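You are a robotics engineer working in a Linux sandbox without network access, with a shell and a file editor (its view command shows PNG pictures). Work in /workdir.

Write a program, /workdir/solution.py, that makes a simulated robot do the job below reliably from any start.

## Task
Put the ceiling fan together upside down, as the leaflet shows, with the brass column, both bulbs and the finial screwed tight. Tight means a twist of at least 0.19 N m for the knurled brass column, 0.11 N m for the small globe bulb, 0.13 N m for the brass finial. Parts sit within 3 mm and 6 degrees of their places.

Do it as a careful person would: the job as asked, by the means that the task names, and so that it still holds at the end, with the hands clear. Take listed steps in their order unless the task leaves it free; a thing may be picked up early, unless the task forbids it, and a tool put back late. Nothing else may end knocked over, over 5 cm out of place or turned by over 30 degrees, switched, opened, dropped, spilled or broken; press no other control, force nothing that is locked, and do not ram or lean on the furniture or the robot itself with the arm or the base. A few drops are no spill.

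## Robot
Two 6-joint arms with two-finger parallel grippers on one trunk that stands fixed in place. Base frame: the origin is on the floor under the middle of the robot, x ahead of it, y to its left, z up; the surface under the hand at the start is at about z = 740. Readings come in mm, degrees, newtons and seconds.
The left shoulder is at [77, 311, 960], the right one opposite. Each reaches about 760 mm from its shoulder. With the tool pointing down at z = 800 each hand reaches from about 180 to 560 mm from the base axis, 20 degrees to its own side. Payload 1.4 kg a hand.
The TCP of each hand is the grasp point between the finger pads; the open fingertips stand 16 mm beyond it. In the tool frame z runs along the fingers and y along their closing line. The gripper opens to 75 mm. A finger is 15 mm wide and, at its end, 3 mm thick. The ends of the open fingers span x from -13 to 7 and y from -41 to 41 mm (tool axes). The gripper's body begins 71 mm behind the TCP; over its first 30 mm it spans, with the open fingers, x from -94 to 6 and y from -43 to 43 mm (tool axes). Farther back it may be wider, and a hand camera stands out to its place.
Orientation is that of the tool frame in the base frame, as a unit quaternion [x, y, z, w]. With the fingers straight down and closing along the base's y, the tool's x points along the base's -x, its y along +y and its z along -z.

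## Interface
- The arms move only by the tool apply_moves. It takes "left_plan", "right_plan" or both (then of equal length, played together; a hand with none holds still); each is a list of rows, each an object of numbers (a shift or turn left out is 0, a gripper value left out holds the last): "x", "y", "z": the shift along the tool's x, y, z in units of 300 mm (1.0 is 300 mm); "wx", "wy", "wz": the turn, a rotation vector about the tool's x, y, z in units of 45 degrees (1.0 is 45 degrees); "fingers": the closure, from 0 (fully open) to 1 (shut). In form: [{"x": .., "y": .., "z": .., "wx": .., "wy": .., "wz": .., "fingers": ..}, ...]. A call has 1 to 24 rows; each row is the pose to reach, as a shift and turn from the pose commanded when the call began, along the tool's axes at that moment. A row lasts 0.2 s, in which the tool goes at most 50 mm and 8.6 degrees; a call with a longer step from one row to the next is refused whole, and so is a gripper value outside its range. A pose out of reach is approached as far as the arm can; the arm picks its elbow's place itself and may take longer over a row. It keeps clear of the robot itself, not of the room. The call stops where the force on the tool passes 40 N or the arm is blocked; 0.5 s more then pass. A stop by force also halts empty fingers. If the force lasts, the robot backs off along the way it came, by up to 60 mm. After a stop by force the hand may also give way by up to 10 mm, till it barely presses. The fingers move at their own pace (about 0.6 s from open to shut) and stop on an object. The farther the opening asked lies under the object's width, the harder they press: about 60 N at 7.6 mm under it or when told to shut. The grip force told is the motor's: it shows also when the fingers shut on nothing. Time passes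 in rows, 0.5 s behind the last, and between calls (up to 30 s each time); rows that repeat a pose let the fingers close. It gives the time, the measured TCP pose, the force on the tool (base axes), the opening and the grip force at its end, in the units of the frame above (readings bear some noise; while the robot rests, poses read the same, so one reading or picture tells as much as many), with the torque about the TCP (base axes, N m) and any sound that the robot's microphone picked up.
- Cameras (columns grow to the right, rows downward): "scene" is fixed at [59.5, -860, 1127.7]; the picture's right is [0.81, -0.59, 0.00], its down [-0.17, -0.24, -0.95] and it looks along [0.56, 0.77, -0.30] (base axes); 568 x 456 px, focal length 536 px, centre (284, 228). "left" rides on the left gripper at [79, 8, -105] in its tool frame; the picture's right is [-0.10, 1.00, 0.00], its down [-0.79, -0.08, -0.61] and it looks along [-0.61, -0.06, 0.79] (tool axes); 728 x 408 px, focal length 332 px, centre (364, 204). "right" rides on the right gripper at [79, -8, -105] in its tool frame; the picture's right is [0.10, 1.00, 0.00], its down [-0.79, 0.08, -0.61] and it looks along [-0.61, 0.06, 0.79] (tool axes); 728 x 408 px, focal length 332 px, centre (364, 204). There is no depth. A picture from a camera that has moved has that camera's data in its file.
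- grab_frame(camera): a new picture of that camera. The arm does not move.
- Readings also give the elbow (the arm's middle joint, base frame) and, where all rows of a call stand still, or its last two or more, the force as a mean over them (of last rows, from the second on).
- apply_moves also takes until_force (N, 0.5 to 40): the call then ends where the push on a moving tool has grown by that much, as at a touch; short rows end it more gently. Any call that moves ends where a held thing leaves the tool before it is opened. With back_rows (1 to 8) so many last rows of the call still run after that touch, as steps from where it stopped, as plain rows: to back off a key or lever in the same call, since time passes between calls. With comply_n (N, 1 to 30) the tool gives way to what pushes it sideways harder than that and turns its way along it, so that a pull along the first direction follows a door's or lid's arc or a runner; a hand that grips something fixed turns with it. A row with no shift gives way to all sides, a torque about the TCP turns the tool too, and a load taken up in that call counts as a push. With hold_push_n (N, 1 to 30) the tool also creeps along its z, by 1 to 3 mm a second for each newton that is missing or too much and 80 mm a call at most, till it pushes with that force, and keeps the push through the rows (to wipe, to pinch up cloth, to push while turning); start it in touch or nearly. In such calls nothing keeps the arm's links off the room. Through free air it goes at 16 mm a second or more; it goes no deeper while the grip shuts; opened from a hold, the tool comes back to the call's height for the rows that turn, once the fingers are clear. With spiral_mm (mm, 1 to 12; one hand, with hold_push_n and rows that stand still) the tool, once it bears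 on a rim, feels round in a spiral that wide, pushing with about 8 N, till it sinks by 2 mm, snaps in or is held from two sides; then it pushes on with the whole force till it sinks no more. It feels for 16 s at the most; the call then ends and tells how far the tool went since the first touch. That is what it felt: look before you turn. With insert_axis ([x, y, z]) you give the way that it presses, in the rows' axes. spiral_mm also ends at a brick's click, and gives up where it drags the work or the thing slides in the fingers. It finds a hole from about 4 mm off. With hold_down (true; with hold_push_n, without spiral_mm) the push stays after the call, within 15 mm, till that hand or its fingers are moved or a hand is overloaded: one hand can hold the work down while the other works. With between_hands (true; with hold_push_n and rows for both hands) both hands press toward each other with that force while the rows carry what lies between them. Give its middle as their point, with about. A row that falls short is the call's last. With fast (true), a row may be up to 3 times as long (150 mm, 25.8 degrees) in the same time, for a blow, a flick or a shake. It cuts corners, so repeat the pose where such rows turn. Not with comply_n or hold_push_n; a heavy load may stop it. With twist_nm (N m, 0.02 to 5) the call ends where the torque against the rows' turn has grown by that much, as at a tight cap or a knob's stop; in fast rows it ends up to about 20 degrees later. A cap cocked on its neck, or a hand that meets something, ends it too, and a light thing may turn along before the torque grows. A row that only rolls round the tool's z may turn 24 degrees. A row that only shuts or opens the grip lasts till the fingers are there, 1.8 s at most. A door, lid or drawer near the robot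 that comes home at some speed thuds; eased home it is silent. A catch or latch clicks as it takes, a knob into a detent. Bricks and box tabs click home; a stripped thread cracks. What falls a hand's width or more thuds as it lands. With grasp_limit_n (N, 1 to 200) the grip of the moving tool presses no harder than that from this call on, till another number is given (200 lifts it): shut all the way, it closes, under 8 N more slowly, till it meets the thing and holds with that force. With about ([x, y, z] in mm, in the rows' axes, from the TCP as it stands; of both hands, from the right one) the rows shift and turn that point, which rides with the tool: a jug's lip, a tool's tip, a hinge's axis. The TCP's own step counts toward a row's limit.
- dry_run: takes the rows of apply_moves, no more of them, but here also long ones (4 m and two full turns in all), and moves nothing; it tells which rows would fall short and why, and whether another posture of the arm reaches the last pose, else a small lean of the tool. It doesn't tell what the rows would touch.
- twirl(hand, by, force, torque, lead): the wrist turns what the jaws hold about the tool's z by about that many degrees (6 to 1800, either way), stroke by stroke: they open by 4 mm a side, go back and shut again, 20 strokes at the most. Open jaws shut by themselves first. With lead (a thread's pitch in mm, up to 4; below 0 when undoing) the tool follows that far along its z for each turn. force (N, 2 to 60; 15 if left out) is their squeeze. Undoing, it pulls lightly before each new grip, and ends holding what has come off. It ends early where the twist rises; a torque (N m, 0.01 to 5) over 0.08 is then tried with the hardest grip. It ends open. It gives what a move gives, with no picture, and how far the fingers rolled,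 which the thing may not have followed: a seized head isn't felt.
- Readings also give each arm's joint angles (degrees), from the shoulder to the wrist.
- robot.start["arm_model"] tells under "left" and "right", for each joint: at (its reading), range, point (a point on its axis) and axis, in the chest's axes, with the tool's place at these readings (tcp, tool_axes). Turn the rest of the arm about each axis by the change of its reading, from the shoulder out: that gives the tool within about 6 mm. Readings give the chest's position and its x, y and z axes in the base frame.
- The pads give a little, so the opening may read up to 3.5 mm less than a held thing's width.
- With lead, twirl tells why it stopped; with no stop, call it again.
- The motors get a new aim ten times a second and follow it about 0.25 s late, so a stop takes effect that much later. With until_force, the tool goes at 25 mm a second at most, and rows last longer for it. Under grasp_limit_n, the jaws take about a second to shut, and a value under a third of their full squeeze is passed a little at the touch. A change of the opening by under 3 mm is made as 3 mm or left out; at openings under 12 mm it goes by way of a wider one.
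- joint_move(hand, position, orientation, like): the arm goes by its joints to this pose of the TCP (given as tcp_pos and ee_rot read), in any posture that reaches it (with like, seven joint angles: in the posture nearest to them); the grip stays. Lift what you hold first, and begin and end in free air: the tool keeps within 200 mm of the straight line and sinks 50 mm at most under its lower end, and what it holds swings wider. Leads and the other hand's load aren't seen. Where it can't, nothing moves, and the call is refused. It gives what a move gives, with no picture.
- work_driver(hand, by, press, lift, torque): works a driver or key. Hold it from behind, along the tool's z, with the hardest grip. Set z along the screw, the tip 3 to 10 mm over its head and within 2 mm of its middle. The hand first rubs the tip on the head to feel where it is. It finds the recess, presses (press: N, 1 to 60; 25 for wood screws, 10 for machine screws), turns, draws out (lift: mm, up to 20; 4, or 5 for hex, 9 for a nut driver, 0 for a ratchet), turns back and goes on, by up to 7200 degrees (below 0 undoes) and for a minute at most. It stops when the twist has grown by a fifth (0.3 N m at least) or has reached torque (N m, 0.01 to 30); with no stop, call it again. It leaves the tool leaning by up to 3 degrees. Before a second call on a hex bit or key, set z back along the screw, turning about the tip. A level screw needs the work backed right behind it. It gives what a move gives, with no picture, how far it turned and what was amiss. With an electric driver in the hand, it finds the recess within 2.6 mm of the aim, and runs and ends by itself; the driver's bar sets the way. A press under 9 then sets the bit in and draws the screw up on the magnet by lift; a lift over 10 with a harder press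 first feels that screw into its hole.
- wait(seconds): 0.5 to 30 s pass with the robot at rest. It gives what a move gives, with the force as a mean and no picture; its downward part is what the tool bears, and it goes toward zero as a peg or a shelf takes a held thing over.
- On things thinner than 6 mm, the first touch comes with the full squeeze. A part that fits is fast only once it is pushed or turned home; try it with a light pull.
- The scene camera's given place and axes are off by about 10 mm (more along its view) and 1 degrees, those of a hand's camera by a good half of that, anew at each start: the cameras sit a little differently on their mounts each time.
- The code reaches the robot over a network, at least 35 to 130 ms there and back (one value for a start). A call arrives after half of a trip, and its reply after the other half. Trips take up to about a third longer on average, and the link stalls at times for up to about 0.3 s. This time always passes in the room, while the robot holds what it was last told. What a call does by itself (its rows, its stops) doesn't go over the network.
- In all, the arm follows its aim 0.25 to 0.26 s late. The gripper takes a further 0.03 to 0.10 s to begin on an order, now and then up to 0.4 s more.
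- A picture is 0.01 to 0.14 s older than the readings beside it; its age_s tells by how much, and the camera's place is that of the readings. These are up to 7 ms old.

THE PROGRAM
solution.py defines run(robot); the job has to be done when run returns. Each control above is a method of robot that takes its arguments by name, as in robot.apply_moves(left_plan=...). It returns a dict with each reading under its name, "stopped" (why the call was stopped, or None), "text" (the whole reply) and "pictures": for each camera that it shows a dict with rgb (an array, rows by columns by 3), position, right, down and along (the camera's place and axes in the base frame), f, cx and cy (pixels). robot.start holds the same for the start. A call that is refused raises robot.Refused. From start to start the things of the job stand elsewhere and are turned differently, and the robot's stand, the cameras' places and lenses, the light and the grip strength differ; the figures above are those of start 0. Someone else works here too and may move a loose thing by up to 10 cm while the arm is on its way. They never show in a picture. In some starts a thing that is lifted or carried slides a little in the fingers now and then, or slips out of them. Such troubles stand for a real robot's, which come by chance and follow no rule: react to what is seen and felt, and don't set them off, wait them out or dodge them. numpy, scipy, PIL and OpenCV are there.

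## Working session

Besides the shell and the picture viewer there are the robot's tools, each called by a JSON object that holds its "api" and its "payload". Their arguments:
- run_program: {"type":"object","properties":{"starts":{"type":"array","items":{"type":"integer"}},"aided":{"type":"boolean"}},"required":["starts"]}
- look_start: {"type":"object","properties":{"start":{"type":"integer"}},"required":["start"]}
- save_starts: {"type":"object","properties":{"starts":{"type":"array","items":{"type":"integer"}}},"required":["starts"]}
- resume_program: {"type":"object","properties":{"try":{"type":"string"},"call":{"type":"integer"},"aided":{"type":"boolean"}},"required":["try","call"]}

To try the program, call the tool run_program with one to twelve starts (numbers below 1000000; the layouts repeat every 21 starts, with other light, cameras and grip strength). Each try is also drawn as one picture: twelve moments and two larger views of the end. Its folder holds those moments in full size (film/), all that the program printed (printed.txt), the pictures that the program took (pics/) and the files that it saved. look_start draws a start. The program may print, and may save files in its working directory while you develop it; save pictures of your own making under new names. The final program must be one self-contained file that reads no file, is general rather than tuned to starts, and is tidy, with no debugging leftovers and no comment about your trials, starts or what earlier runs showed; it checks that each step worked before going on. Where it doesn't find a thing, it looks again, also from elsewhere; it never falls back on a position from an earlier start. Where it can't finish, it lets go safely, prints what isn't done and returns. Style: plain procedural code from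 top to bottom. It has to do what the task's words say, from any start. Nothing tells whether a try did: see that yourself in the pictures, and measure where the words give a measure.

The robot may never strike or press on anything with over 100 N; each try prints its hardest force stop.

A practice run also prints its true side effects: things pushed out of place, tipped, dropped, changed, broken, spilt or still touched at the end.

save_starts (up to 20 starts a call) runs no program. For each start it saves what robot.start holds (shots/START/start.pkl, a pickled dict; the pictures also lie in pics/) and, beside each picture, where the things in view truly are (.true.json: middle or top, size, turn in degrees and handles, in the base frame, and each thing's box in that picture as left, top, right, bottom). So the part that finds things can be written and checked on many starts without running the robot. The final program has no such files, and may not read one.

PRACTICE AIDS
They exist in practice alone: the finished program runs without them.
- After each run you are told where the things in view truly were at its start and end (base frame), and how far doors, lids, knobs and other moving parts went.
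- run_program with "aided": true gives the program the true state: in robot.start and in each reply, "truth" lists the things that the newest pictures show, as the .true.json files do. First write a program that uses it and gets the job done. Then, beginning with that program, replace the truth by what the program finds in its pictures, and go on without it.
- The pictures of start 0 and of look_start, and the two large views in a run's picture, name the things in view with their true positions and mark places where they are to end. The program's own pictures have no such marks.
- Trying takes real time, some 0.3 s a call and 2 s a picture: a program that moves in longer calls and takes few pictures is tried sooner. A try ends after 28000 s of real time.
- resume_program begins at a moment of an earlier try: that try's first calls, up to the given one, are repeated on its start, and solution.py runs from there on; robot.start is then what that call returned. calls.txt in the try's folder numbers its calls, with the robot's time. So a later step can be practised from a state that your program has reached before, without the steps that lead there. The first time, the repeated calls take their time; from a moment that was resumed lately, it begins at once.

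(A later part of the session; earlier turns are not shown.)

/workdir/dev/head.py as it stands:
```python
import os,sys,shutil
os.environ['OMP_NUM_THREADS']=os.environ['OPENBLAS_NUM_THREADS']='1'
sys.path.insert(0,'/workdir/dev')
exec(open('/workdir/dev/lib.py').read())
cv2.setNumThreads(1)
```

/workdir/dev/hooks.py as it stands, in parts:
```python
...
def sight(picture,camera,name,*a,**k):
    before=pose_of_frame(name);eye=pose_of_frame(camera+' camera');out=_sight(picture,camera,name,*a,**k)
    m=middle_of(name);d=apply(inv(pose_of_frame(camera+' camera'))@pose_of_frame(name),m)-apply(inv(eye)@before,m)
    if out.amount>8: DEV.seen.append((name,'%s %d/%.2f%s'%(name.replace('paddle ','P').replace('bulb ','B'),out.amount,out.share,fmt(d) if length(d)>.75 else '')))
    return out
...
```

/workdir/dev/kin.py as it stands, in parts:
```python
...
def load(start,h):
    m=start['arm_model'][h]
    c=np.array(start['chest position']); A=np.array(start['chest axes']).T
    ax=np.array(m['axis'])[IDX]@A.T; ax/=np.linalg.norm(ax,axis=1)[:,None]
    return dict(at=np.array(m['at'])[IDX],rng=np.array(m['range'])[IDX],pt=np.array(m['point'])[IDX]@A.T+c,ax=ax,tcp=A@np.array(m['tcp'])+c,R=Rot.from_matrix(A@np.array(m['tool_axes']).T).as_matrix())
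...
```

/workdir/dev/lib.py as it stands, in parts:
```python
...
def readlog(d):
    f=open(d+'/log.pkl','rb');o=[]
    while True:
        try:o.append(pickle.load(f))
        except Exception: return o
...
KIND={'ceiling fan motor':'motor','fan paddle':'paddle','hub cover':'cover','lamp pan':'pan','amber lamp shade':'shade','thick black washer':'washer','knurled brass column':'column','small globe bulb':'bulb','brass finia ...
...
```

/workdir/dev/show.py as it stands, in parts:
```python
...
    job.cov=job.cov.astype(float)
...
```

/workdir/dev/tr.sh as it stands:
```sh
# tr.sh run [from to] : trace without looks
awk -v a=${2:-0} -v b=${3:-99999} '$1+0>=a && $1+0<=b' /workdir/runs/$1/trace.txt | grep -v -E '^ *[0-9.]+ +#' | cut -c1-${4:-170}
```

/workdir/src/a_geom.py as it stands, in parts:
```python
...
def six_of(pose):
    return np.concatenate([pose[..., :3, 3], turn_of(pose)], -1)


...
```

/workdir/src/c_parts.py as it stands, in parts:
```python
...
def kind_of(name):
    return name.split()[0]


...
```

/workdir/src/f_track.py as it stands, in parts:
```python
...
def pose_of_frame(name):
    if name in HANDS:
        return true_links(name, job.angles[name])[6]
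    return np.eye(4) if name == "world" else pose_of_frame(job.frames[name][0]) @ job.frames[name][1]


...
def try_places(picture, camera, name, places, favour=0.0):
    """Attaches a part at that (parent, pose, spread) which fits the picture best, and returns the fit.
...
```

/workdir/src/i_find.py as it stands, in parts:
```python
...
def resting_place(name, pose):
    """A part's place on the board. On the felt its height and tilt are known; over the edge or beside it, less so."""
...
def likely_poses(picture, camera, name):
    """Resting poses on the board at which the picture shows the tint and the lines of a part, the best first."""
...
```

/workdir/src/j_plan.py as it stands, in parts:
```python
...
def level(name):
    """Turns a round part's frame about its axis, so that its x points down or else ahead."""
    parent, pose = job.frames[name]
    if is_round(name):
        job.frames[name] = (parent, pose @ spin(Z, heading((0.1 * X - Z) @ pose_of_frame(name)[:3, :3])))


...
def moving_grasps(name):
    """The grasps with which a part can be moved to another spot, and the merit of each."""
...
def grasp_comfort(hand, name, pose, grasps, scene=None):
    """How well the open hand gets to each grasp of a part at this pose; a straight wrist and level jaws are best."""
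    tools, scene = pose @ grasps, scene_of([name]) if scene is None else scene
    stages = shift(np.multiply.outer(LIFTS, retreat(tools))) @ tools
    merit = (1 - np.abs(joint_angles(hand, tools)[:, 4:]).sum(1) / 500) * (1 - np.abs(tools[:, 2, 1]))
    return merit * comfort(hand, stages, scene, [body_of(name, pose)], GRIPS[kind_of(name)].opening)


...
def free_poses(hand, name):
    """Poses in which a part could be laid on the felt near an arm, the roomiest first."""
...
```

```bash
cd /workdir; cat dev/y1.py; bash dev/tr.sh 015_start12 0 500 150 | head -150
```

```text
"""kinematic dry run of the plan on a layout"""
from lib import *
def setup(k,seed):
    s=pickle.load(open(f'/workdir/shots/{k}/start.pkl','rb'));begin_tracking(s);T=shot_truth(k);dice=np.random.default_rng(seed)
    job.errors['left'][:6]=dice.normal(size=6)*ARM_SPREAD[:6];job.errors['right'][:6]=dice.normal(size=6)*ARM_SPREAD[:6]
    P=sorted(T['fan paddle'],key=lambda t:t['centre'][1]);p=truth_pose(P[1]);B=shift(*p[:2,3],FELT)@spin(Z,P[1]['yaw'])@shift(200.3,325,0)
    attach('board','world',B,[1]*6);put=lambda n,T:attach(n,'board',inv(B)@T,[1]*6)
    for i,t in enumerate(P): put('paddle %d'%(i+1),truth_pose(t) if t['tilt']<5 else truth_pose(dict(t,tilt=4))@spin(X,-11))
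    L={0:[-188.2,591.8,14.7,-10.4,5.6,-34.2],4:[-174,564.5,14.9,-21.4,3.9,-6.5],20:[-204,569.4,14.3,-11.4,4.9,-26.3]}
    if k in L: attach('paddle 4','board',nudge(np.array(L[k])),[1]*6)
    for n,v in T.items():
        kd=KIND.get(n)
        for i,t in enumerate(v):
            if kd in('motor','cover','pan','shade','column','washer'): put(kd,truth_pose(dict(t,tilt=0)))
            if kd in('bulb','finial'): put(kd+(' %d'%(i+1) if kd=='bulb' else ''),shift(*t['centre'][:2],FELT)@spin(Z,{719:126,729:-100,787:-126,723:121}.get(int(t['centre'][0]),dice.uniform(0,360)))@shift(11 if kd=='bulb' else -5,0,0)@RESTS[kd][0][0])
    job.done=[];job.seats={}
    for h in HANDS: job.angles[h]=angles_for(h,tool_pose([300,SHOULDERS[h][1]*1.1,1020],0,15))
    return put
def pitch_of(T): return angle_between(T[:3,2],-Z)*(1 if T[2,0]<0 else -1)
if __name__=='__main__':
  for k in eval(sys.argv[1]):
    put=setup(k,k+int(sys.argv[2]));t0=time.time();choose_site();o=['%d site %s'%(k,six_of(job.site)[[0,1,5]].round().astype(int))]
    def stage(n,why):
        level(n);G,m=moving_grasps(n);s,h,g,p=best_move(n,HANDS,G,[m*grasp_comfort(h,n,pose_of_frame(n),G) for h in HANDS])
        if h is None: o.append('%s:no'%n);return
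        if why!='way' and later_comfort(n,p)<.12: o.append('%s:later'%n);return
        o.append('%s:%s %s%.2f p%d->%s%s %.2f'%(n,why,h[0],s,pitch_of(pose_of_frame(n)@g),p[:2,3].round().astype(int),'^' if p[2,2]>.99 else '',later_comfort(n,p)));put(n,p)
    def tidy(way_only):
        for n in ORDER[4:]:
            level(n)
            if gap_of(n,pose_of_frame(n),swept_by_fan(),10)<6: stage(n,'way')
            elif not way_only and later_comfort(n,pose_of_frame(n))<.12: stage(n,'%.2f'%later_comfort(n,pose_of_frame(n)))
    def shove(goal):
        for i in range(4):
            d=six_of(inv(goal)@pose_of_frame('motor'))
            if length(d[:2])<6 and abs(d[5])<4: return
            h,g,T=best_shove(goal)
            if h is None: o.append('SHOVE FAILS');put('motor',goal);return
            put('motor',T)
    def fit_(n,carrier,pose):
        job.seats[n]=(carrier,pose);level(n);s,h,g=best_fitting_grasp(n)
        if h is None: o.append('%s FAILS'%n)
        elif s<.5 and (s<.25 or kind_of(n) not in('paddle','bulb')): o.append('%s %s%.2f p%d'%(n,h[0],s,pitch_of(g)))
        attach(n,carrier,pose,[1]*6);job.done.append(n)
    def paddle(n,head):
        a=45+90*round((head-heading(pose_of_frame('motor')[:3,0])-45)/90);fit_(n,'motor',spin(Z,a)@shift(SOCKET_AT,0,SOCKET_TOP))
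    tidy(False);base=job.site@spin(Z,90*round((heading(pose_of_frame('motor')[:3,0])-51)/90)+51)
    shove(base);paddle('paddle 2',-84);tidy(False);shove(base@spin(Z,90));tidy(False);paddle('paddle 1',-84);shove(base@spin(Z,78));paddle('paddle 4',84);tidy(False);shove(base@spin(Z,114));paddle('paddle 3',-150)
    for n in ORDER[4:]:
        S=SEATS[kind_of(n)];pose=shift(0,0,S.height)
        if n=='pan': pose=pose@spin(Z,-90*round(heading(pose_of_frame('motor')[:3,0])/90))
        if kind_of(n)=='bulb': pose=pose@shift(0,LAMP_AT*(1 if n=='bulb 1' else -1),0)
        fit_(n,S.carrier,pose)
        if kind_of(n) in('column','bulb','finial') and len(sys.argv)>3:
            g=GRIPS[kind_of(n)];o.append(str([[5*len(stroke_of(h,n,tool_pose(g.point,-np.arange(0,360,5),p)@shift(-g.pad))) for p in (45,55,65,75)] for h in HANDS]))
    print(' | '.join(o).replace('paddle ','P').replace('bulb ','B').replace(':0.00',':'),'%.0fs'%(time.time()-t0),flush=True)
   2.1 > survey 
  33.0 site [478 0 749 0 0 0]
  33.0 = plan_move bulb 2 right -> [310 -379 755 11 73 -15]
  33.0 > take right bulb 2 [-4 0 37 8 91 8]
  53.8  = close_on F[0 -0.1 0.2] M[-0.02 0.02 0.02] o30.3 g21 [38.2 -7.2 7.7 -8.2 -89.8 -8.7] motor[515 1 835] y-89 t0 bulb[407 -213 761] y-128 t74 bu
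  56.0 > lay_down right bulb 2 [310 -379 755 11 73 -15]
  70.8 = plan_move washer right -> [340 91 750 0 0 24]
  70.8 > take right washer [-3 -1 19 -43 159 5]
  87.8  = close_on F[-0.5 -0.5 0] M[0.01 0 0.01] o32.3 g26 [3.2 0.1 20.8 42.7 -159.3 -5.1] motor[515 1 835] y-89 t0 washer[332 -42 753] y159 t0
  90.0 > lay_down right washer [340 91 750 0 0 24]
 105.1 = plan_move washer right -> [342 -269 750 0 0 -54]
 105.1 > take right washer [0 0 20 -116 138 0]
 124.6  = close_on F[0.1 0.2 -0.2] M[-0.05 0.02 -0.01] o32.3 g26 [-1.9 0 17.1 -115.2 137.9 -0.1] motor[515 1 835] y-89 t0 washer[350 93 753] y-174 t0
 126.8 > lay_down right washer [342 -269 750 0 0 -54]
 143.5 = plan_move finial right -> [327 -196 762 -17 89 17]
 143.5 > take right finial [-7 -1 6 -3 60 5]
 157.2  = close_on F[-1.3 -0.5 0.1] M[0 -0.04 0.01] o23.1 g36 [8.1 0 3.4 2.6 -59.5 -4.7] motor[515 1 835] y-89 t0 finial[492 -115 761] y-27 t90
 159.4 > lay_down right finial [327 -196 762 -17 89 17]
 174.4 CHECKPOINT sho_0 call 109 cpu 35 real 604
 174.4 > shove [478 0 749 0 0 -15]
 189.9  = close_on F[-0.3 -0.7 0.7] M[0.47 0.06 0.11] o11.9 g59 [82.1 0.4 93.4 -0.1 -136 0.3] motor[515 1 835] y-89 t0
 200.2  STOPPED stopped in row 9 (right hand): the arm was blocked; the commanded pose is now the measured one
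 201.0  FAILED in shove : the right arm was stopped: stopped in row 9 (right hand): the arm was blocked; the commanded pose is now the measured one
 201.0 > clear_hands 
 209.4 > shove [478 0 749 0 0 -15]
 209.4 CHECKPOINT put_cover call 131 cpu 38 real 755
 209.4 > put_in cover
 209.4  = best_fitting_grasp 0.97 left [494 184 778 20 132 -9]
 209.4  > take left cover [-6 2 28 17 131 -8]
 221.7   = close_on F[0.5 -0.2 0] M[0.06 0.02 -0.03] o53.0 g60 [15.7 0 23 -17 -131.3 7.6] motor[494 4 835] y-104 t0 cover[512 186 766] y-89 t0
 232.2  > enter left cover
 234.5   = look_twice [1.7 -4 84.1 -1.4 -1.5 0] F[-0.5 0.4 -1.1] M[-0.03 -0.01 0] o53.0 g60
 237.8   = settle [-0.18 -0.28 0.36 -0.99 -0.03 -0.07][1.3 -2.8 81 -1 -1.4 0]
 240.4   = settle [-0.24 -0.27 0.42 -0.77 -0.13 -0.17][0.2 -2.4 79.8 -0.8 -1.1 0]
 243.0   = settle [0.18 -0.15 -0.18 -0.13 0.23 0.21][2.2 -0.2 81.3 -0.7 -1 0]
 243.0   = look_twice [2.5 0 81.2 -0.7 -1.1 0] F[-0.2 -0.1 -1] M[-0.03 0 0.01] o53.0 g60
 245.9   = settle [0.03 -0.01 0.05 -0.22 0.11 -0.01][1 -0.7 80.7 -0.9 -0.7 0]
 245.9   = line_up [1 -0.7 80.7 -0.9 -0.7 0] F[-1.1 -0.6 -1.8] M[-0.01 0 0] o53.0 g60
 248.1   = sink [-0.1 0.1 63.3 0.2 0.9 0] F[-0.2 -0.1 -1.4] M[-0.01 0.01 0.03] o53.0 g60
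 248.1   = look_twice [-0.2 0 63.2 0.3 0.9 0] F[-0.2 -0.1 -1.4] M[-0.01 0.01 0.03] o53.0 g60
 255.7  = look_twice [0.9 -0.7 0.3 -0.1 -0.2 0] F[-2.1 1.6 2.8] M[0.06 0.14 0.01] o53.0 g60
 255.7  = lower [0.9 -0.7 0.3 -0.1 -0.2 0] F[-2.1 1.6 2.8] M[0.06 0.14 0.01] o53.0 g60
 259.9  = let_go [0.7 -0.5 0.4 0 0 0] F[1.4 -0.4 0] M[0.03 0.01 0.01] o66.0 g0 motor[494 4 835] y-104 t0 cover[494 4 867] y-112 t0
 259.9 CHECKPOINT put_pan call 166 cpu 42 real 941
 259.9 > put_in pan
 259.9  = best_fitting_grasp 0.67 left [667 389 767 -1 133 1]
 259.9  > take left pan [-6 0 20 0 132 0]
 279.9   = close_on F[0.4 0.3 0.2] M[-0.11 0.03 -0.03] o31.6 g60 [12.4 0 18 0.2 -131.8 -0.1] motor[494 4 835] y-104 t0 pan[684 394 762] y-89 t0
 293.1  > enter left pan
 295.3   = look_twice [0.7 -3 48.7 -1.3 -1.4 0.4] F[-0.3 -0.3 -2.7] M[-0.04 -0.01 -0.03] o31.6 g60
 298.6   = settle [-0.21 0.02 0.44 -0.43 0.15 -0.17][-1.3 -2.2 42.6 -0.7 -0.5 -0.2]
 301.2   = settle [-0.13 -0.24 -0.02 -0.22 -0.05 -0.27][0.6 -2.1 47.5 -1 -1 0.1]
 301.2   = look_twice [0.3 -2.6 47.7 -1 -1 -0.1] F[-0.2 -0.9 -0.8] M[-0.02 0 0.01] o31.6 g60
 304.4   = settle [0.05 -0.02 -0.04 -0.26 -0.04 0][1.8 -0.7 48.6 -0.8 -1.3 0.4]
 306.8   = settle [-0.03 0 0 0.07 0.01 -0.1][0.1 -0.6 47.4 -0.7 -0.9 0.3]
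 306.8   = line_up [0.1 -0.6 47.4 -0.7 -0.9 0.3] F[-0.7 -0.5 -1.6] M[0.01 0 0] o31.6 g59
 309.1   = sink [-1.3 0.2 27.8 0.7 0.8 0.3] F[0.8 -0.4 -1.4] M[0 0.01 0.01] o31.6 g60
 309.1   = look_twice [-1.4 0.4 27.4 0.9 0.8 0.2] F[0.8 -0.4 -1.4] M[0 0.01 0.01] o31.6 g60
 314.1  = look_twice [0.6 0.1 0.7 0.1 -0.1 0] F[-2.7 -0.1 2.4] M[0.13 0.09 0.02] o31.6 g60
 314.1  = lower [0.6 0.1 0.7 0.1 -0.1 0] F[-2.7 -0.1 2.4] M[0.13 0.09 0.02] o31.6 g60
 318.6  = let_go [0.2 0.1 0.6 0.1 0 0.4] F[0.5 0.7 -0.8] M[-0.01 0.01 -0.04] o43.5 g0 motor[494 4 835] y-104 t0 pan[494 4 897] y-104 t0
 318.6 CHECKPOINT put_column call 205 cpu 47 real 1213
 318.6 > put_in column
 318.6  = best_fitting_grasp 0.95 left [329 43 785 55 124 -24]
 318.6  > take left column [-2 2 32 51 124 -23]
 336.4   = close_on F[0.1 0.4 0.1] M[0.01 0.03 -0.02] o23.1 g60 [20.2 0.1 24.6 -51.2 -124 22.8] motor[494 4 835] y-104 t0 column[344 44 799] y-89 t0
 347.3  > enter left column
 349.4   = look_twice [1.4 -2.1 21.3 -0.9 -1.1 0] F[0.5 -1.2 -0.5] M[0.01 0 -0.01] o22.8 g60
 352.7   = settle [0.01 -0.22 0.32 -0.29 0 -0.13][0.2 -0.2 19.2 -0.7 -0.8 0]
 352.7   = look_twice [0.1 -0.7 19.5 -0.6 -0.6 0] F[-1.2 0.4 -2.2] M[0 -0.02 0.01] o22.8 g60
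 352.7   = line_up [0.1 -0.7 19.5 -0.6 -0.6 0] F[-1.2 0.4 -2.2] M[0 -0.02 0.01] o22.8 g60
 355.5   = sink [-1.1 -0.8 10 0.1 0.2 0] F[-1.3 1.3 0.1] M[0.02 0.1 0.01] o22.8 g60
 355.5   = look_twice [-0.3 0.2 10.1 0 -0.1 0] F[-1.3 1.3 0.1] M[0.02 0.1 0.01] o22.8 g60
 358.2  = sink [0.5 1.3 10.7 -0.1 -0.1 0] F[0.9 -0.8 -3.6] M[0 -0.01 0.01] o22.8 g60
 358.2  = look_twice [0.1 1 10.5 -0.1 -0.2 0] F[0.9 -0.8 -3.6] M[0 -0.01 0.01] o22.8 g60
 358.2  PULL BEFORE TURNING rose 0.5 column[494 4 969] y-72 t0
 371.6  = swing True -75 yaw -103.7 [-1.5 0.6 10.3 -0.1 0.1 0] F[1.5 -1.4 1] M[-0.11 0.18 0.01] o22.8 g60
 373.6  = sink [-0.8 1.8 11.2 -0.3 0 0] F[3.6 -1.5 -0.4] M[0.24 0.34 -0.01] o22.8 g60
 375.6  = start_thread [0.4 1.5 9.8 -0.3 -0.2 0] F[2.1 -1.2 1.1] M[0.17 0.25 0.03] o22.8 g60
 381.7  = swing True 75 yaw -28.0 [-0.1 0.2 9.3 0 0 0] F[-0.7 -0.9 0.2] M[-0.04 0.03 0.01] o36.0 g0
 384.3  = let_go [0 0.1 9.2 -0.1 -0.1 0] F[1.8 -1.6 1.4] M[-0.02 -0.01 0.03] o36.0 g0 motor[494 4 835] y-104 t0 column[494 4 969] y-146 t0
 384.3 CHECKPOINT scr_column call 246 cpu 53 real 1722
 384.3 > screw_tight column
 384.3  = best_stroke right 145 deg pitch 48
 403.2  at start [0.4 0.1 9.3 0 -0.1 0] motor[494 4 835] y-104 t0 column[494 4 969] y-146 t0
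 406.0  = close_on F[0 0 -0.6] M[0.05 -0.08 -0.02] o23.5 g17 [9.7 -0.4 15.8 158.9 -20.7 -69.5] motor[494 4 835] y-104 t0 column[494 4 969] y-146 t0
 406.0 CRASH Traceback (most recent call last):
  File "hooks", line 81, in run
  File "solution.py", line 33, in body
    for name in ORDER[4:]: fit_part(name)
                           ~~~~~~~~^^^^^^
  File "/workdir/src/z_run.py", line 120, in fit_part
    persist(screw_tight, name)
    ~~~~~~~^^^^^^^^^^^^^^^^^^^
  File "hooks", line 78, in persist
  File "/workdir/src/z_run.py", line 35, in persist
    return step(*arguments)
  File "hooks", line 46, in g
  File "/workdir/src/m_screw.py", line 54, in screw_tight
    free = swing(hand, name, -5 * (len(grasps) - 1), 0.8, push=-1.5 * Z, twist_nm=0.12)
  File "hooks", line 46, in g
  File "/workdir/src/m_screw.py", line 10, in swing
    follow(hand, angles_for(hand, turns @ tool_of(hand)), pace, free=False, **options)
    ~~~~~~^^^^^^^^^^^^^^^^^^^^^^^^^^^^^^^^^^^^^^^^^^^^^^^^^^^^^^^^^^^^^^^^^^^^^^^^^^^^
  File "/workdir/src/h_move.py", line 84, in follow
    drive(hand, np.array([np.interp(marks, gone, joint) for joint in path.T]).T, **options)
    ~~~~~^^^^^^^^^^^^^^^^^^^^^^^^^^^^^^^^^^^^^^^^^^^^^^^^^^^^^^^^^^^^^^^^^^^^^^^^^^^^^^^^^^
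TypeError: drive() got an unexpected keyword argument 'twist_nm'

 406.0 END ['cover', 'pan'] cpu 54 real 1828
```

```bash
cd /workdir; bash dev/tr.sh 015_start15 173 330 170 | head -30; cat > /tmp/a.py <<'E'
exec(open('/workdir/dev/head.py').read())
log=readlog('/workdir/runs/015_start15')
for i,(n,k,r) in enumerate(log[102:150],102):
    if 't' in r:
        h='right' if 'right_plan' in k else 'left'
        print(i,n,h,len(k.get(h+'_plan',[])),r['t'],np.round(r[h+'_tcp_pos'],1),np.round(r.get(h+'_mean force',r[h+'_contact_force']),1),r[h+'_torque'],r[h+'_opening'],r[h+'_joint angles'],[t['centre']+[t['yaw']] for t in r.get('truth',[]) if 'motor' in t['name']] if n=='grab_frame' else '')
E
cd dev; python /tmp/a.py | cut -c1-200
```

```text
 173.3 CHECKPOINT sho_0 call 102 cpu 32 real 554
 173.3 > shove [478 0 749 0 0 -15]
 188.7  = close_on F[-1.4 -0.2 0.1] M[-0.16 -0.09 -0.13] o11.9 g54 [83.9 0.3 92.8 -0.1 -135.8 0.3] motor[515 0 835] y-90 t0
 219.9  = close_on F[-0.7 -0.1 -0.1] M[-0.05 -0.03 0.06] o11.9 g54 [81.1 -0.3 94.2 0 -136.2 -0.2] motor[481 12 835] y-102 t0
 240.1  = close_on F[-0.6 0.5 -0.2] M[-0.27 -0.16 -0.01] o11.9 g54 [81.2 -0.5 92.2 0.2 -136.2 -0.4] motor[482 11 835] y-103 t0
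 260.2  = close_on F[-1.1 0.9 0.4] M[-0.27 -0.15 -0.01] o11.9 g54 [84.8 -0.4 93.5 0.1 -135.8 -0.3] motor[482 11 835] y-103 t0
 278.4  = close_on F[-0.6 0.2 -0.1] M[-0.09 -0.05 0] o11.9 g54 [82.8 -0.1 93.1 0.4 -136 -0.2] motor[483 10 835] y-104 t0
 294.5  = close_on F[-1.3 1.2 0.4] M[-0.28 -0.08 -0.06] o11.9 g54 [84.3 -0.8 93.2 0.1 -135.9 -0.5] motor[483 10 835] y-104 t0
 302.2  FAILED in shove : the motor can't be brought into place
 302.2 > clear_hands 
 309.1  = forget bulb 2
 309.1 > shove [478 0 749 0 0 -15]
 322.2  = close_on F[-0.4 0.3 -0.2] M[-0.17 -0.06 0.01] o11.9 g54 [81.7 -0.4 93.1 0.1 -136.2 -0.3] motor[483 10 835] y-104 t0
103 apply_moves left 5 176.3 [ 303.   351.5 1018. ] [-0.4  0.4  0. ] [-0.01, 0.0, -0.03] 74.9 [-11.2, -7.0, 0.0, 101.6, 72.7, 87.6, -13.6] 
104 apply_moves right 1 177.2 [ 352.8 -389.5  820.4] [-0.1  0.  -0.1] [0.02, -0.02, 0.0] 41.6 [-15.9, 26.5, 0.0, 109.7, 45.3, 84.6, -29.5] 
105 apply_moves right 20 181.9 [495.8   3.1 927.4] [-0.3 -0.4  0.3] [-0.01, 0.01, 0.03] 41.6 [40.4, 34.8, 0.0, 77.9, 30.8, 115.6, 30.8] 
107 apply_moves right 7 185.2 [504.1  -1.3 888.6] [-0.6 -0.9 -0.4] [0.0, 0.0, -0.01] 41.6 [39.4, 38.2, 0.0, 81.1, 24.8, 115.2, 30.0] 
109 apply_moves right 6 187.4 [512.9   0.5 874.5] [-0.7 -1.5 -0.3] [0.03, -0.07, 0.0] 41.6 [38.9, 40.4, 0.0, 81.1, 21.7, 114.9, 29.8] 
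111 apply_moves right 1 188.7 [512.7  -0.9 874.6] [-1.4 -0.2  0.1] [-0.16, -0.09, -0.13] 11.9 [38.9, 40.4, 0.0, 81.0, 21.9, 115.3, 29.7] 
112 apply_moves right 13 191.9 [488.6 -11.6 874.9] [ 8.7 -2.7 -0.5] [0.13, 0.21, -0.07] 11.9 [42.4, 41.2, 0.0, 78.4, 34.2, 128.2, 50.0] 
113 apply_moves right 7 193.9 [480.3   6.6 874.5] [ 8.8 -4.7 -0.6] [-0.08, 0.32, 0.06] 11.9 [43.8, 41.1, 0.0, 78.4, 33.1, 125.7, 48.8] 
114 apply_moves right 8 196.2 [483.1  -5.6 873.6] [ 7.4  9.  -0.6] [0.09, 0.31, -0.07] 11.9 [43.1, 41.1, 0.0, 78.7, 34.1, 127.3, 49.3] 
115 apply_moves right 9 198.6 [473.9  18.9 874.9] [ 7.3 -6.9 -1.2] [-0.62, 0.12, 0.01] 11.9 [44.9, 40.8, 0.0, 78.6, 32.3, 123.9, 47.1] 
116 apply_moves right 6 200.4 [476.5  13.9 875. ] [ 1.6 -0.4 -2.4] [-0.24, 0.08, -0.01] 11.9 [44.5, 41.0, 0.0, 78.5, 32.4, 124.7, 46.8] 
117 apply_moves right 1 201.4 [476.5  14.  875.1] [-0.2 -0.6 -0.9] [-0.01, 0.0, -0.02] 39.9 [44.5, 41.0, 0.0, 78.5, 32.4, 124.7, 46.8] 
119 apply_moves right 10 204.3 [457.5  18.3 930.9] [ 0.  -0.3  0.8] [-0.04, 0.02, 0.02] 39.9 [46.5, 36.5, 0.0, 72.7, 44.2, 125.3, 48.7] 
121 apply_moves right 19 209.2 [ 303.8 -347.9 1019.2] [ 0.3 -0.2  0.3] [0.0, 0.01, 0.01] 39.9 [-10.8, -3.7, 0.0, 98.4, 76.0, 87.4, -11.5] 
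122 apply_moves left 1 210.2 [ 303.3  351.6 1019.1] [0.5 0.2 0.1] [-0.03, -0.01, 0.01] 39.9 [-11.2, -7.1, 0.0, 101.4, 72.7, 87.6, -13.6] 
123 apply_moves left 17 214.2 [455.7   5.9 932.2] [ 0.5 -0.4 -0.1] [0.01, 0.06, 0.0] 39.9 [41.3, 22.0, 0.0, 98.2, 16.9, 109.0, 19.6] 
125 apply_moves left 6 216.4 [469.5   8.7 900.1] [-0.5  0.1  0.6] [-0.01, -0.03, 0.02] 39.9 [40.0, 26.1, 0.0, 100.1, 10.4, 109.0, 19.2] 
127 apply_moves left 6 218.6 [472.8   4.7 884.6] [-1.   0.2  0.2] [0.01, -0.03, -0.01] 39.9 [40.0, 28.3, 0.0, 100.8, 7.2, 108.6, 18.8] 
129 apply_moves left 1 219.9 [472.6   4.6 884.7] [-0.7 -0.  -0.1] [-0.05, -0.03, 0.06] 11.9 [40.1, 28.3, 0.0, 100.8, 7.3, 108.7, 18.8] 
130 apply_moves left 7 221.9 [474.4  -1.8 886.6] [-3.1  8.5  0.6] [-0.39, 0.15, -0.07] 11.9 [40.4, 28.7, 0.0, 100.3, 6.4, 107.7, 16.7] 
131 apply_moves left 5 223.6 [473.2  -3.6 886.5] [-0.7 11.3  1.4] [-0.24, -0.06, 0.1] 11.9 [40.6, 28.7, 0.0, 100.2, 6.4, 107.5, 16.8] 
132 apply_moves left 6 225.4 [473.6   2.2 885.1] [-3.   5.2  1.5] [-0.85, -0.32, -0.06] 11.9 [40.1, 28.7, 0.0, 100.3, 7.2, 108.1, 17.7] 
133 apply_moves left 1 226.4 [472.7   1.2 884.9] [-0.4  0.8  0.1] [-0.03, -0.02, 0.09] 39.9 [40.3, 28.6, 0.0, 100.3, 7.2, 108.1, 17.6] 
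135 apply_moves left 10 229.3 [454.1   3.7 940.8] [-0.1 -1.1 -0.1] [0.0, -0.01, -0.01] 39.9 [41.6, 21.3, 0.0, 97.4, 17.9, 108.9, 18.5] 
137 apply_moves left 1 230.6 [454.1   3.9 940.7] [ 0.8 -0.8  0.3] [-0.04, 0.02, -0.01] 39.9 [41.6, 21.3, 0.0, 97.4, 17.9, 108.9, 18.5] 
138 apply_moves left 5 232.2 [457.3   7.2 936.6] [-0.7 -1.   0.9] [-0.02, 0.01, 0.0] 39.9 [41.0, 21.3, 0.0, 98.5, 16.3, 108.6, 18.5] 
140 apply_moves left 7 234.6 [469.2   5.7 901.4] [ 0.4 -0.6 -0.2] [0.0, 0.03, -0.04] 39.9 [40.1, 26.0, 0.0, 100.4, 9.6, 108.1, 17.9] 
142 apply_moves left 6 236.7 [474.3   3.1 883.2] [ 0.1 -0.1 -1. ] [-0.03, 0.0, -0.02] 39.9 [40.0, 28.8, 0.0, 100.5, 6.9, 107.9, 17.8] 
144 apply_moves left 5 238.6 [474.7   2.7 884. ] [ 0.5 -0.2 -1.1] [-0.01, -0.02, -0.01] 39.9 [40.0, 28.8, 0.0, 100.5, 6.7, 107.9, 17.8] 
146 apply_moves left 1 240.1 [475.1   3.6 883.8] [-0.6  0.4 -0.2] [-0.27, -0.16, -0.01] 11.9 [39.9, 28.8, 0.0, 100.5, 6.8, 108.1, 17.8] 
147 apply_moves left 6 241.9 [474.3  -1.6 884.9] [-2.7 10.2 -0.6] [-0.37, 0.1, -0.04] 11.9 [40.3, 28.9, 0.0, 100.2, 6.4, 107.6, 17.3] 
148 apply_moves left 6 243.8 [474.5   2.2 883.4] [-3.   3.3  1. ] [-0.51, -0.28, -0.05] 11.9 [40.0, 28.9, 0.0, 100.2, 7.0, 107.9, 17.6] 
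149 apply_moves left 1 244.8 [474.5   2.2 883.5] [-0.8  1.  -0.2] [0.02, 0.04, 0.05] 39.9 [40.0, 28.9, 0.0, 100.2, 7.0, 108.0, 17.6] 
```

```bash
cd /workdir/dev; sed -i 's/015_start15/015_start12/; s/log\[102:150\],102/log[116:128],116/' /tmp/a.py; python /tmp/a.py | cut -c1-200; bash tr.sh 015_start17 153 215 170 | head; bash tr.sh 015_start17 575 620 170; awk '$1+0>=590 && $1+0<=612' ../runs/015_start17/trace.txt | cut -c1-220 | head -20
```

```text
117 apply_moves right 5 186.8 [507.   13.4 891.1] [-0.4 -1.2  0.1] [0.01, 0.0, 0.01] 39.1 [39.7, 35.9, 0.0, 87.2, 14.8, 113.8, 33.8] 
119 apply_moves right 5 188.7 [505.8  12.3 889.1] [ 1.2  0.6 -0.2] [-0.01, 0.01, 0.0] 39.1 [39.7, 35.9, 0.0, 87.5, 14.8, 113.8, 33.9] 
121 apply_moves right 1 189.9 [505.5  12.  889. ] [-0.3 -0.7  0.7] [0.47, 0.06, 0.11] 11.9 [39.8, 35.9, 0.0, 87.5, 14.9, 114.0, 34.1] 
122 apply_moves right 13 193.1 [487.8   3.3 885.3] [ 8.1 -4.6  0.1] [0.36, 0.15, -0.1] 11.9 [43.0, 38.2, 0.0, 82.2, 29.2, 126.5, 55.8] 
123 apply_moves right 7 195.1 [481.   24.6 886.5] [ 6.4 -7.1 -1.2] [0.04, 0.16, 0.06] 11.9 [44.5, 38.1, 0.0, 82.3, 26.9, 123.9, 53.2] 
124 apply_moves right 8 197.3 [484.    9.3 883.2] [4.2 9.6 0.2] [0.13, 0.3, -0.1] 11.9 [43.5, 38.1, 0.0, 82.7, 28.2, 125.4, 54.1] 
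125 apply_moves right 9 200.2 [482.7  19.9 885.7] [ 1.8  1.2 -0.7] [-0.24, 0.25, -0.26] 11.9 [44.2, 38.0, 0.0, 82.6, 26.8, 124.5, 53.0] 
126 joint_move left 0 201.0 [ 309.1  353.6 1015.9] [-0.6  0.1  0. ] [0.02, 0.01, 0.0] 75.1 [-11.8, -4.5, 0.0, 99.8, 73.2, 87.5, -11.4] 
127 apply_moves right 1 202.0 [482.8  19.  885.5] [-0.2 -0.1 -0.4] [-0.01, 0.02, 0.01] 23.8 [44.1, 38.0, 0.0, 82.7, 26.8, 124.6, 53.0] 
 153.0 CHECKPOINT sho_0 call 90 cpu 26 real 500
 153.0 > shove [478 0 749 0 0 -15]
 168.1  = close_on F[0.2 0.4 -0.1] M[0.03 -0.06 -0.05] o11.9 g50 [83.6 0.7 91.2 0 -135.8 0.4] motor[515 0 835] y-90 t0
 198.3  = close_on F[0 -0.3 0] M[-0.14 -0.06 0.04] o11.9 g51 [82.7 0.1 92.5 0.3 -136.2 0] motor[464 11 835] y-104 t0
 576.9  = look_twice [0.6 0 0.6 0.2 0 0.2] F[-3 1.8 3.9] M[-0.07 -0.24 -0.03] o31.7 g51
 576.9  = lower [0.6 0 0.6 0.2 0 0.2] F[-3 1.8 3.9] M[-0.07 -0.24 -0.03] o31.7 g51
 581.7  = let_go [0.3 0 0.8 0.1 -0.2 0.7] F[0.8 0.6 -0.3] M[0 0.02 0.03] o43.6 g0 motor[470 10 835] y-104 t0 pan[470 10 897] y-103 t0
 581.7 CHECKPOINT put_column call 426 cpu 62 real 3081
 581.7 > put_in column
 581.7  = best_fitting_grasp 0.96 left [352 44 783 48 125 -22]
 581.7  > take left column [-2 2 32 51 124 -23]
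 600.9   = close_on F[-0.1 -0.1 -0.1] M[-0.04 0 0.02] o22.8 g51 [22.1 0.1 23.2 -50.7 -124 22.8] motor[470 10 835] y-104 t0 column[345 44 799] y-90 t0
 602.4   STOPPED stopped in row 6 (left hand): the held thing left the tool; the commanded pose is now the measured one
 603.2   FAILED in take : the left arm was stopped: stopped in row 6 (left hand): the held thing left the tool; the commanded pose is now the measured one
 603.2 > clear_hands 
 603.2  = forget column
 608.3 > put_in column
 608.3  = best_fitting_grasp 0.00 None 
 608.3  = plan_move column None -> 
 608.3  FAILED in put_in : the column is out of reach
 608.3 > clear_hands 
 612.1 > put_in column
 612.1  = best_fitting_grasp 0.00 None 
 612.1  = plan_move column None -> 
 612.1  FAILED in put_in : the column is out of reach
 612.1 > clear_hands 
 612.1 > put_in column
 612.1  = best_fitting_grasp 0.00 None 
 612.1  = plan_move column None -> 
 612.1  FAILED in put_in : the column is out of reach
 612.1 > clear_hands 
 612.1 > put_in column
 612.1  = best_fitting_grasp 0.00 None 
 612.1  = plan_move column None -> 
 612.1  FAILED in put_in : the column is out of reach
 612.1 > clear_hands 
 612.1 > put_in column
 612.1  = best_fitting_grasp 0.00 None 
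 612.1  = plan_move column None -> 
 612.1  FAILED in put_in : the column is out of reach
 612.1 > clear_hands 
 612.1 > put_in column
 612.1  = best_fitting_grasp 0.00 None 
 612.1  = plan_move column None -> 
 612.1  FAILED in put_in : the column is out of reach
 612.1 > clear_hands 
 612.1 > put_in column
 612.1  = best_fitting_grasp 0.00 None 
 612.1  = plan_move column None -> 
 612.1  FAILED in put_in : the column is out of reach
 612.1 > clear_hands 
 612.1 > put_in column
 612.1  = best_fitting_grasp 0.00 None 
 612.1  = plan_move column None -> 
 612.1  FAILED in put_in : the column is out of reach
 612.1 CRASH Traceback (most recent call last):
 612.1 END ['cover', 'pan'] cpu 71 real 3250
 590.4   #162 L motor 198/0.60[-1.2 0.6 0.5]; board 195/0.48[-0.3 -0.5 -0.5]; shade 34/0.52; pan 48/0.57; cover 27/0.29; column 111/0.62[0.1 0 -0.9]; P1 89/0.47[-0.1 -1.5 -0.1]; P2 131/0.47; washer 66/0.84; B1 20/0.29; B
 593.5   #163 L motor 128/0.71[-1 0.1 0.3]; board 178/0.48; pan 12/0.64; column 102/0.63
 595.7   #164 L motor 88/0.63[0.7 0.1 -0.2]; board 164/0.50; pan 11/0.58; column 88/0.68
 597.6   #165 L motor 81/0.64[-0.8 0.4 0.3]; board 164/0.48; pan 11/0.60; column 88/0.61
 599.5   #166 L motor 78/0.71; board 165/0.51; pan 8/0.78; column 86/0.66
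 600.9   = close_on F[-0.1 -0.1 -0.1] M[-0.04 0 0.02] o22.8 g51 [22.1 0.1 23.2 -50.7 -124 22.8] motor[470 10 835] y-104 t0 column[345 44 799] y-90 t0
 602.4   STOPPED stopped in row 6 (left hand): the held thing left the tool; the commanded pose is now the measured one
 603.2   FAILED in take : the left arm was stopped: stopped in row 6 (left hand): the held thing left the tool; the commanded pose is now the measured one
 603.2 > clear_hands 
 603.2  = forget column
 608.3  #167 L motor 209/0.44; board 225/0.46; shade 40/0.57; pan 245/0.62; cover 36/0.85; column 68/0.57[3.5 1.7 -6.2]; P3 143/0.62; P4 173/0.58; washer 33/0.82; finial 32/0.53
 608.3 #168 R motor 219/0.51[-0.2 0.9 0.3]; board 261/0.63; shade 73/0.75; pan 225/0.64; cover 37/0.69; column 9/0.53[-0.9 -0.3 1.1]; P1 171/0.63; P2 173/0.60; washer 52/0.88; B1 22/0.62; B2 28/0.73
 608.3 > put_in column
 608.3  = best_fitting_grasp 0.00 None 
 608.3  = plan_move column None -> 
 608.3  FAILED in put_in : the column is out of reach
 608.3 > clear_hands 
```

```bash
cd /workdir/dev; grep -n -E 'B2|bulb 2' ../runs/015_start15/trace.txt | cut -c1-260 | head -50
```

```text
7:  31.0  #6 R motor 345/0.68[-2.2 -2.3 -0.9]; board 83/0.55; shade 98/0.82[0.5 0.9 -0.3]; pan 140/0.68[0 -0.8 0.3]; cover 29/0.69; B2 21/0.49[0.7 -0.2 -0.5]
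8:  34.4  #7 R board 90/0.80[-2.9 -3 0.6]; shade 97/0.81[0.3 0.8 0]; P1 54/0.76[0.3 0 -1.5]; P2 40/0.81; B2 23/0.59
9:  37.3 #8 R motor 362/0.63[-1.1 -2.3 1]; board 198/0.60; shade 76/0.79; pan 72/0.73; cover 61/0.73; column 16/0.95; P1 197/0.61[0.3 0.8 0]; P2 186/0.60[0.8 0.6 0]; washer 47/0.90; finial 33/0.51; B1 19/0.67; B2 11/0.28
22:  69.5 = plan_move bulb 2 right -> [394 -283 755 -63 54 84]
23:  69.5 > take right bulb 2 [-1 2 43 147 23 43]
24:  78.0  #16 R board 70/0.34; shade 24/0.79[1.1 -0.9 0.9]; pan 32/0.79[-0.3 0.6 0.5]; B2 25/0.57[1 0.1 -0.3]
25:  81.0  #17 R board 63/0.44[-0.4 1.5 1.3]; B2 24/0.50[0.7 -1.6 -0.8]
26:  83.1  #18 R board 54/0.33; B2 23/0.50
28:  87.4 #19 R B2 10/0.62[0.4 5 2.1]; board 63/0.34
29:  87.4 > lay_down right bulb 2 [394 -283 755 -63 54 84]
30:  92.2  #20 R B2 10/0.71[-0.3 4.4 -0.1]; board 279/0.61[0.8 1.1 -0.4]
31: 100.8  #21 R board 259/0.61[0.6 0.5 -1.7]; B2 9/0.76[0.1 -0.4 -1.3]
32: 103.5 #22 R board 302/0.62[0.6 0.7 -0.1]; shade 39/0.73; P1 153/0.48; P2 192/0.55[-0.3 1 -0.2]; B1 26/0.68; B2 30/0.49[3.1 2.8 0.6]
33: 103.5 = plan_move bulb 2 None -> 
36: 113.2  #23 R motor 79/0.69[2.8 1.8 0.6]; board 203/0.66; column 91/0.74[0.7 0.6 -1]; P3 165/0.63; P4 119/0.64[0.1 -0.6 0.6]; washer 78/0.91; B2 24/0.17; B2 25/0.43[-0.8 5.1 -0.7]
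59: 181.9  #38 R motor 280/0.72[-1.5 0.1 0.3]; board 71/0.47; shade 37/0.81[-1.1 0 -1.2]; pan 172/0.75[-0.3 0.4 0.7]; B2 24/0.10; B2 23/0.36[5.4 6.7 8.8]
64: 204.3  #42 R motor 285/0.75[-0.7 0.4 0.3]; board 71/0.52; shade 111/0.74; pan 73/0.75; P2 32/0.68; B2 20/0.31
65: 214.2  #43 L motor 304/0.71[2.5 1.3 0.6]; board 178/0.63[2.4 -0.3 0.1]; shade 102/0.75[1.1 0.5 0.6]; P1 15/0.70; P2 54/0.63; B2 20/0.28
70: 229.3  #47 L motor 271/0.71[1.1 0.6 0.5]; board 164/0.65; shade 101/0.76; P1 20/0.70; P2 58/0.64; B2 20/0.29
71: 232.2  #48 L motor 282/0.71[0.8 -0.1 0]; board 163/0.65; shade 102/0.76[0.7 -0.2 0.5]; P1 15/0.72; P2 53/0.65; B2 20/0.29
77: 247.7  #53 L motor 247/0.72[0.9 0.5 0.5]; board 148/0.63; shade 101/0.74[-0.8 0 -0.7]; P1 20/0.65; P2 58/0.63; B2 20/0.32
78: 250.7  #54 L motor 273/0.72[1.1 -0.1 0.3]; board 161/0.65; shade 102/0.76[0.7 0 0.5]; P1 18/0.73; P2 55/0.65; B2 20/0.28
85: 267.7  #60 L motor 259/0.71; board 155/0.65; shade 101/0.74[-1 0.3 -0.7]; P1 18/0.69; P2 55/0.63; B2 20/0.33
86: 270.5  #61 L motor 273/0.71[1.5 -0.1 0.5]; board 163/0.64; shade 101/0.75[0.8 -0.2 0.6]; P1 21/0.74; P2 55/0.65; B2 20/0.28
92: 286.0  #66 L motor 262/0.71; board 154/0.63; shade 101/0.74; P1 21/0.71; P2 55/0.63; B2 20/0.31
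93: 288.8  #67 L motor 268/0.71[0.9 0 0.4]; board 157/0.65; shade 102/0.76[0.7 0 0.6]; P1 18/0.75; P2 55/0.63; B2 20/0.28
98: 302.2  #71 L motor 259/0.71[2.1 0.2 0.5]; board 153/0.64; shade 102/0.74[-1 0.4 -0.7]; P1 18/0.70; P2 55/0.65; B2 20/0.32
101: 309.1  #72 L motor 402/0.59[1.1 0.7 1]; board 152/0.50; shade 27/0.80; pan 101/0.67; cover 106/0.71; column 83/0.71; P3 190/0.67; P4 166/0.60; B2 17/0.17; B2 17/0.30
102: 309.1  = forget bulb 2
103: 309.1 #73 R motor 428/0.63[-0.6 -0.3 0.5]; board 175/0.57; shade 48/0.84; pan 71/0.67; cover 46/0.73; column 15/0.92; P1 174/0.64; P2 194/0.62; washer 42/0.88; finial 34/0.55; B1 32/0.53; B2 29/0.68[0.9 0.6 0.6]
146: 423.6 #107 R motor 428/0.64; board 176/0.57; shade 48/0.84; pan 73/0.68; cover 47/0.71; column 15/0.92; P1 173/0.64; P2 194/0.61; washer 42/0.88; finial 34/0.55; B1 32/0.57; B2 29/0.67
188: 531.3 #140 R motor 428/0.62; board 176/0.58; shade 48/0.85; pan 73/0.68; cover 47/0.72; column 15/0.93; P1 173/0.65; P2 194/0.62; washer 42/0.88; finial 34/0.53; B1 32/0.56; B2 29/0.68
```

```bash
cd /workdir/dev; cat show.py; cat > /tmp/a.py <<'E'
exec(open('/workdir/dev/head.py').read())
def looks(run):
    f=open('/workdir/runs/%s/looks.pkl'%run,'rb');o={}
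    while True:
        try: e=pickle.load(f);o[e[0]]=e
        except EOFError: return o
for run,n,name in (('015_start17',170,'column'),('015_start15',22,'bulb 2')):
    e=looks(run)[n]
    for k,v in e[3].items(): setattr(job,k,v)
    job.frames=e[4]['frames'];job.errors=e[4]['errors']
    print(six_of(pose_of_frame(name)),pose_of_frame(name)[:3,2],six_of(pose_of_frame('board')),[(t['centre'],t['yaw'],t['tilt']) for t in e[6] if KIND.get(t['name'])==kind_of(name)])
    level(name);G,m=moving_grasps(name)
    for h in HANDS:
        c=grasp_comfort(h,name,pose_of_frame(name),G);print(h,(m*c).max(),(c>0).sum(),len(free_poses(h,name)))
E
python /tmp/a.py
```

```text
"""show.py run look-numbers [scale] [cols] [crop]; a negative number draws no lines"""
from lib import *
import copy
def looks(run):
    f=open('/workdir/runs/%s/looks.pkl'%run,'rb');o={}
    while True:
        try: e=pickle.load(f)
        except Exception: return o
        o[e[0]]=SimpleNamespace(n=e[0],cam=e[1],names=e[2],before=e[3],after=e[4],meta=e[5],truth=e[6],run=run)
def restore(e,after=False):
    for k,v in e.before.items(): setattr(job,k,copy.deepcopy(v))
    job.cov=job.cov.astype(float)
    if after: job.frames=dict(e.after['frames']);job.errors=dict(e.after['errors'])
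    rgb=cv2.imread('/workdir/runs/%s/j/%d.jpg'%(e.run,e.n))[...,::-1];p=prepare(dict(e.meta,rgb=rgb));p['raw']=rgb;return p
if __name__=='__main__':
    L=looks(sys.argv[1]);ims=[];a=sys.argv[3:];s=float(a[0]) if a else .7;crop=eval(a[2]) if len(a)>2 else None
    for n in eval('['+sys.argv[2]+']'):
        e=L[abs(n)];p=restore(e,True);ims.append(draw(p,e.cam,[x for x in e.names if x in job.frames] if n>0 else [],s=s,crop=crop,label='%d %s'%(n,e.cam)))
    mont(ims,int(a[1]) if len(a)>1 else 2,1,rot=False)
[ 340.72   47.23  762.47 -105.89   30.64  106.18] [-0.82  0.58  0.02] [544.66  -2.98 748.99  -0.3    0.49   0.02] [([291.0, 79.0, 761.0], -126.0, 90)]
left 0.0 0 10
right 0.0 0 52
[ 790.84 -117.91  749.26   63.33   45.09  -83.7 ] [-0.21 -0.91  0.35] [531.82  -2.32 748.99  -0.01   0.21  -0.1 ] [([342.0, -229.0, 761.0], -160.0, 74), ([391.0, -254.0, 761.0], -45.0, 74)]
left 0.0 0 9
right 0.0 0 0
```

```bash
cd /workdir/dev; python show.py 015_start15 "16,21,22,23" 0.8 2; cat > /tmp/b.py <<'E'
from show import *
L=looks('015_start15')
for n in (15,16,21,22,23,24,38):
    restore(L[n]);a=pose_of_frame('bulb 2')[:3,3];restore(L[n],True);print(n,a,pose_of_frame('bulb 2')[:3,3],pose_of_frame('bulb 1')[:3,3],[(t['centre'],t['yaw']) for t in L[n].truth if 'bulb' in t['name']])
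E
cp /tmp/b.py z1.py; python z1.py
```

```text
15 [ 699.78 -200.15  754.31] [ 699.73 -200.4   754.37] [ 323.02 -250.77  753.67] [([342.0, -229.0, 761.0], -160.0), ([677.0, -194.0, 761.0], 21.0)]
16 [ 699.73 -200.4   754.37] [ 699.21 -199.13  754.23] [ 323.2  -250.83  753.66] [([342.0, -229.0, 761.0], -160.0), ([677.0, -194.0, 761.0], 21.0)]
21 [ 391.83 -282.52  755.09] [ 390.94 -281.46  755.05] [ 322.93 -250.74  753.6 ] [([342.0, -229.0, 761.0], -160.0), ([391.0, -254.0, 761.0], -45.0)]
22 [ 390.94 -281.46  755.05] [ 790.84 -117.91  749.26] [ 322.39 -250.61  754.58] [([342.0, -229.0, 761.0], -160.0), ([391.0, -254.0, 761.0], -45.0)]
23 [ 790.84 -117.91  749.26] [ 794.23 -116.75  754.38] [ 321.68 -250.37  754.67] [([342.0, -229.0, 761.0], -160.0), ([391.0, -254.0, 761.0], -45.0)]
24 [ 794.23 -116.75  754.38] [ 793.99 -116.7   753.94] [ 321.65 -250.37  754.7 ] [([342.0, -229.0, 761.0], -160.0), ([391.0, -254.0, 761.0], -45.0)]
38 [ 793.39 -116.24  753.31] [ 802.03 -111.43  754.05] [ 320.95 -249.76  754.75] [([342.0, -229.0, 761.0], -160.0), ([391.0, -254.0, 761.0], -45.0)]
```

View /workdir/v/m.png

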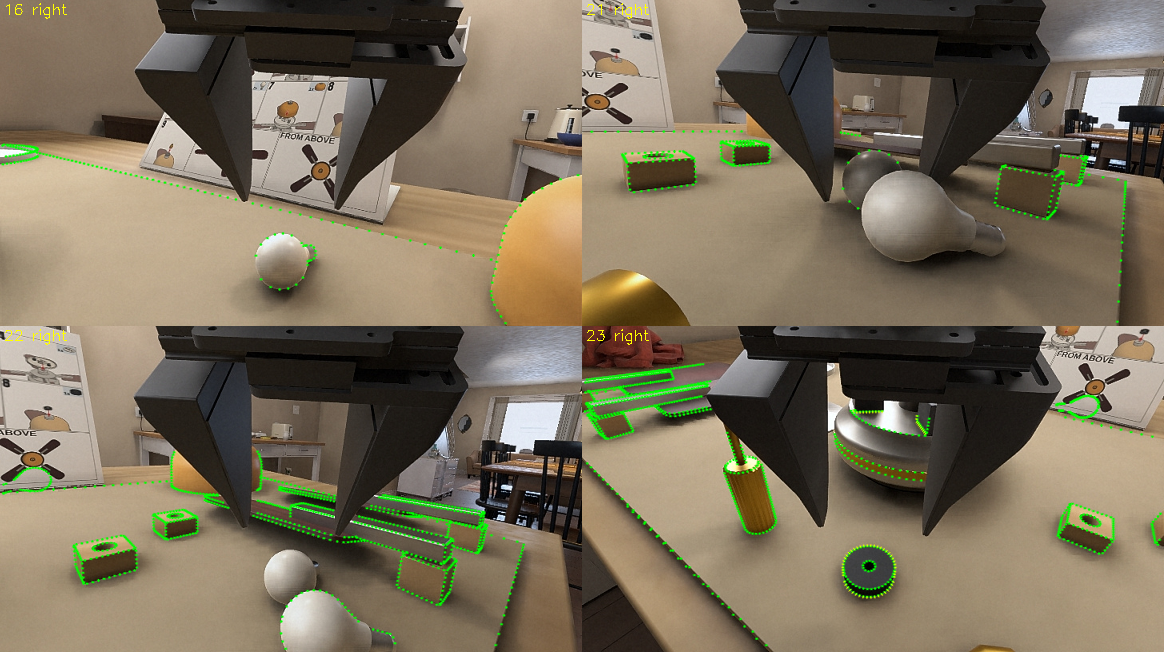

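```bash
cd /workdir/dev; cat > z1.py <<'E'
from show import *
L=looks('015_start15')
p=restore(L[22])
for n in ['board','shade','paddle 1','paddle 2','bulb 1']: sight(p,'right',n)
pose=job.frames['bulb 2'][1]
s=try_places(p,'right','bulb 2',[("board", pose, resting_place('bulb 2', pose)[2])]);print(s.six,s.amount,s.share,s.evidence)
for o in likely_poses(p,'right','bulb 2'):
    s=try_places(p,'right','bulb 2',[resting_place('bulb 2',o)]);print(o[:3,3],s.six,round(s.amount),round(s.share,2),round(s.evidence,1))
E
python z1.py
```

```text
[ 0.36 -0.1  -0.24 -0.81 12.7  -2.43] 10.0 0.6465999001622997 3.2509953042008846
[ 237.56 -115.46    5.36] [ 3.25  3.48  0.49  0.06  1.24 -1.12] 30 0.48 5.4
[ 266.55 -119.87    5.36] [ 1.73  2.55 -1.35 -0.06  1.86 -6.61] 31 0.47 5.2
[ 254.44 -115.46    5.36] [ 2.56  2.77  0.11 -2.68 -1.33 -2.14] 31 0.49 5.8
[ 237.56 -184.54    5.36] [ 0.7   3.68  2.78 -0.52  1.51  1.38] 34 0.44 4.8
[ 254.44 -184.54    5.36] [-0.6   2.83  1.84  3.41 -1.24  2.15] 32 0.47 5.4
[-253.1  -536.      5.36] [-0.78  4.66 -1.87 -1.78  0.03  4.43] 32 0.22 -2.7
[ 237.45 -119.87    5.36] [ 0.36  1.65 -2.22  3.   -0.8   4.91] 30 0.46 4.7
[ 237.45 -184.13    5.36] [ 0.94  1.66 -1.6  -0.43 -0.17 -5.05] 34 0.43 4.4
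[-201.13 -535.31    5.36] [-0.62 -2.55 -5.46 -5.65  1.6  16.16] 38 0.24 -2.7
[-254.87 -536.69    5.36] [-1.72  7.01  1.38 -2.23  1.14  7.31] 38 0.23 -3.0
```

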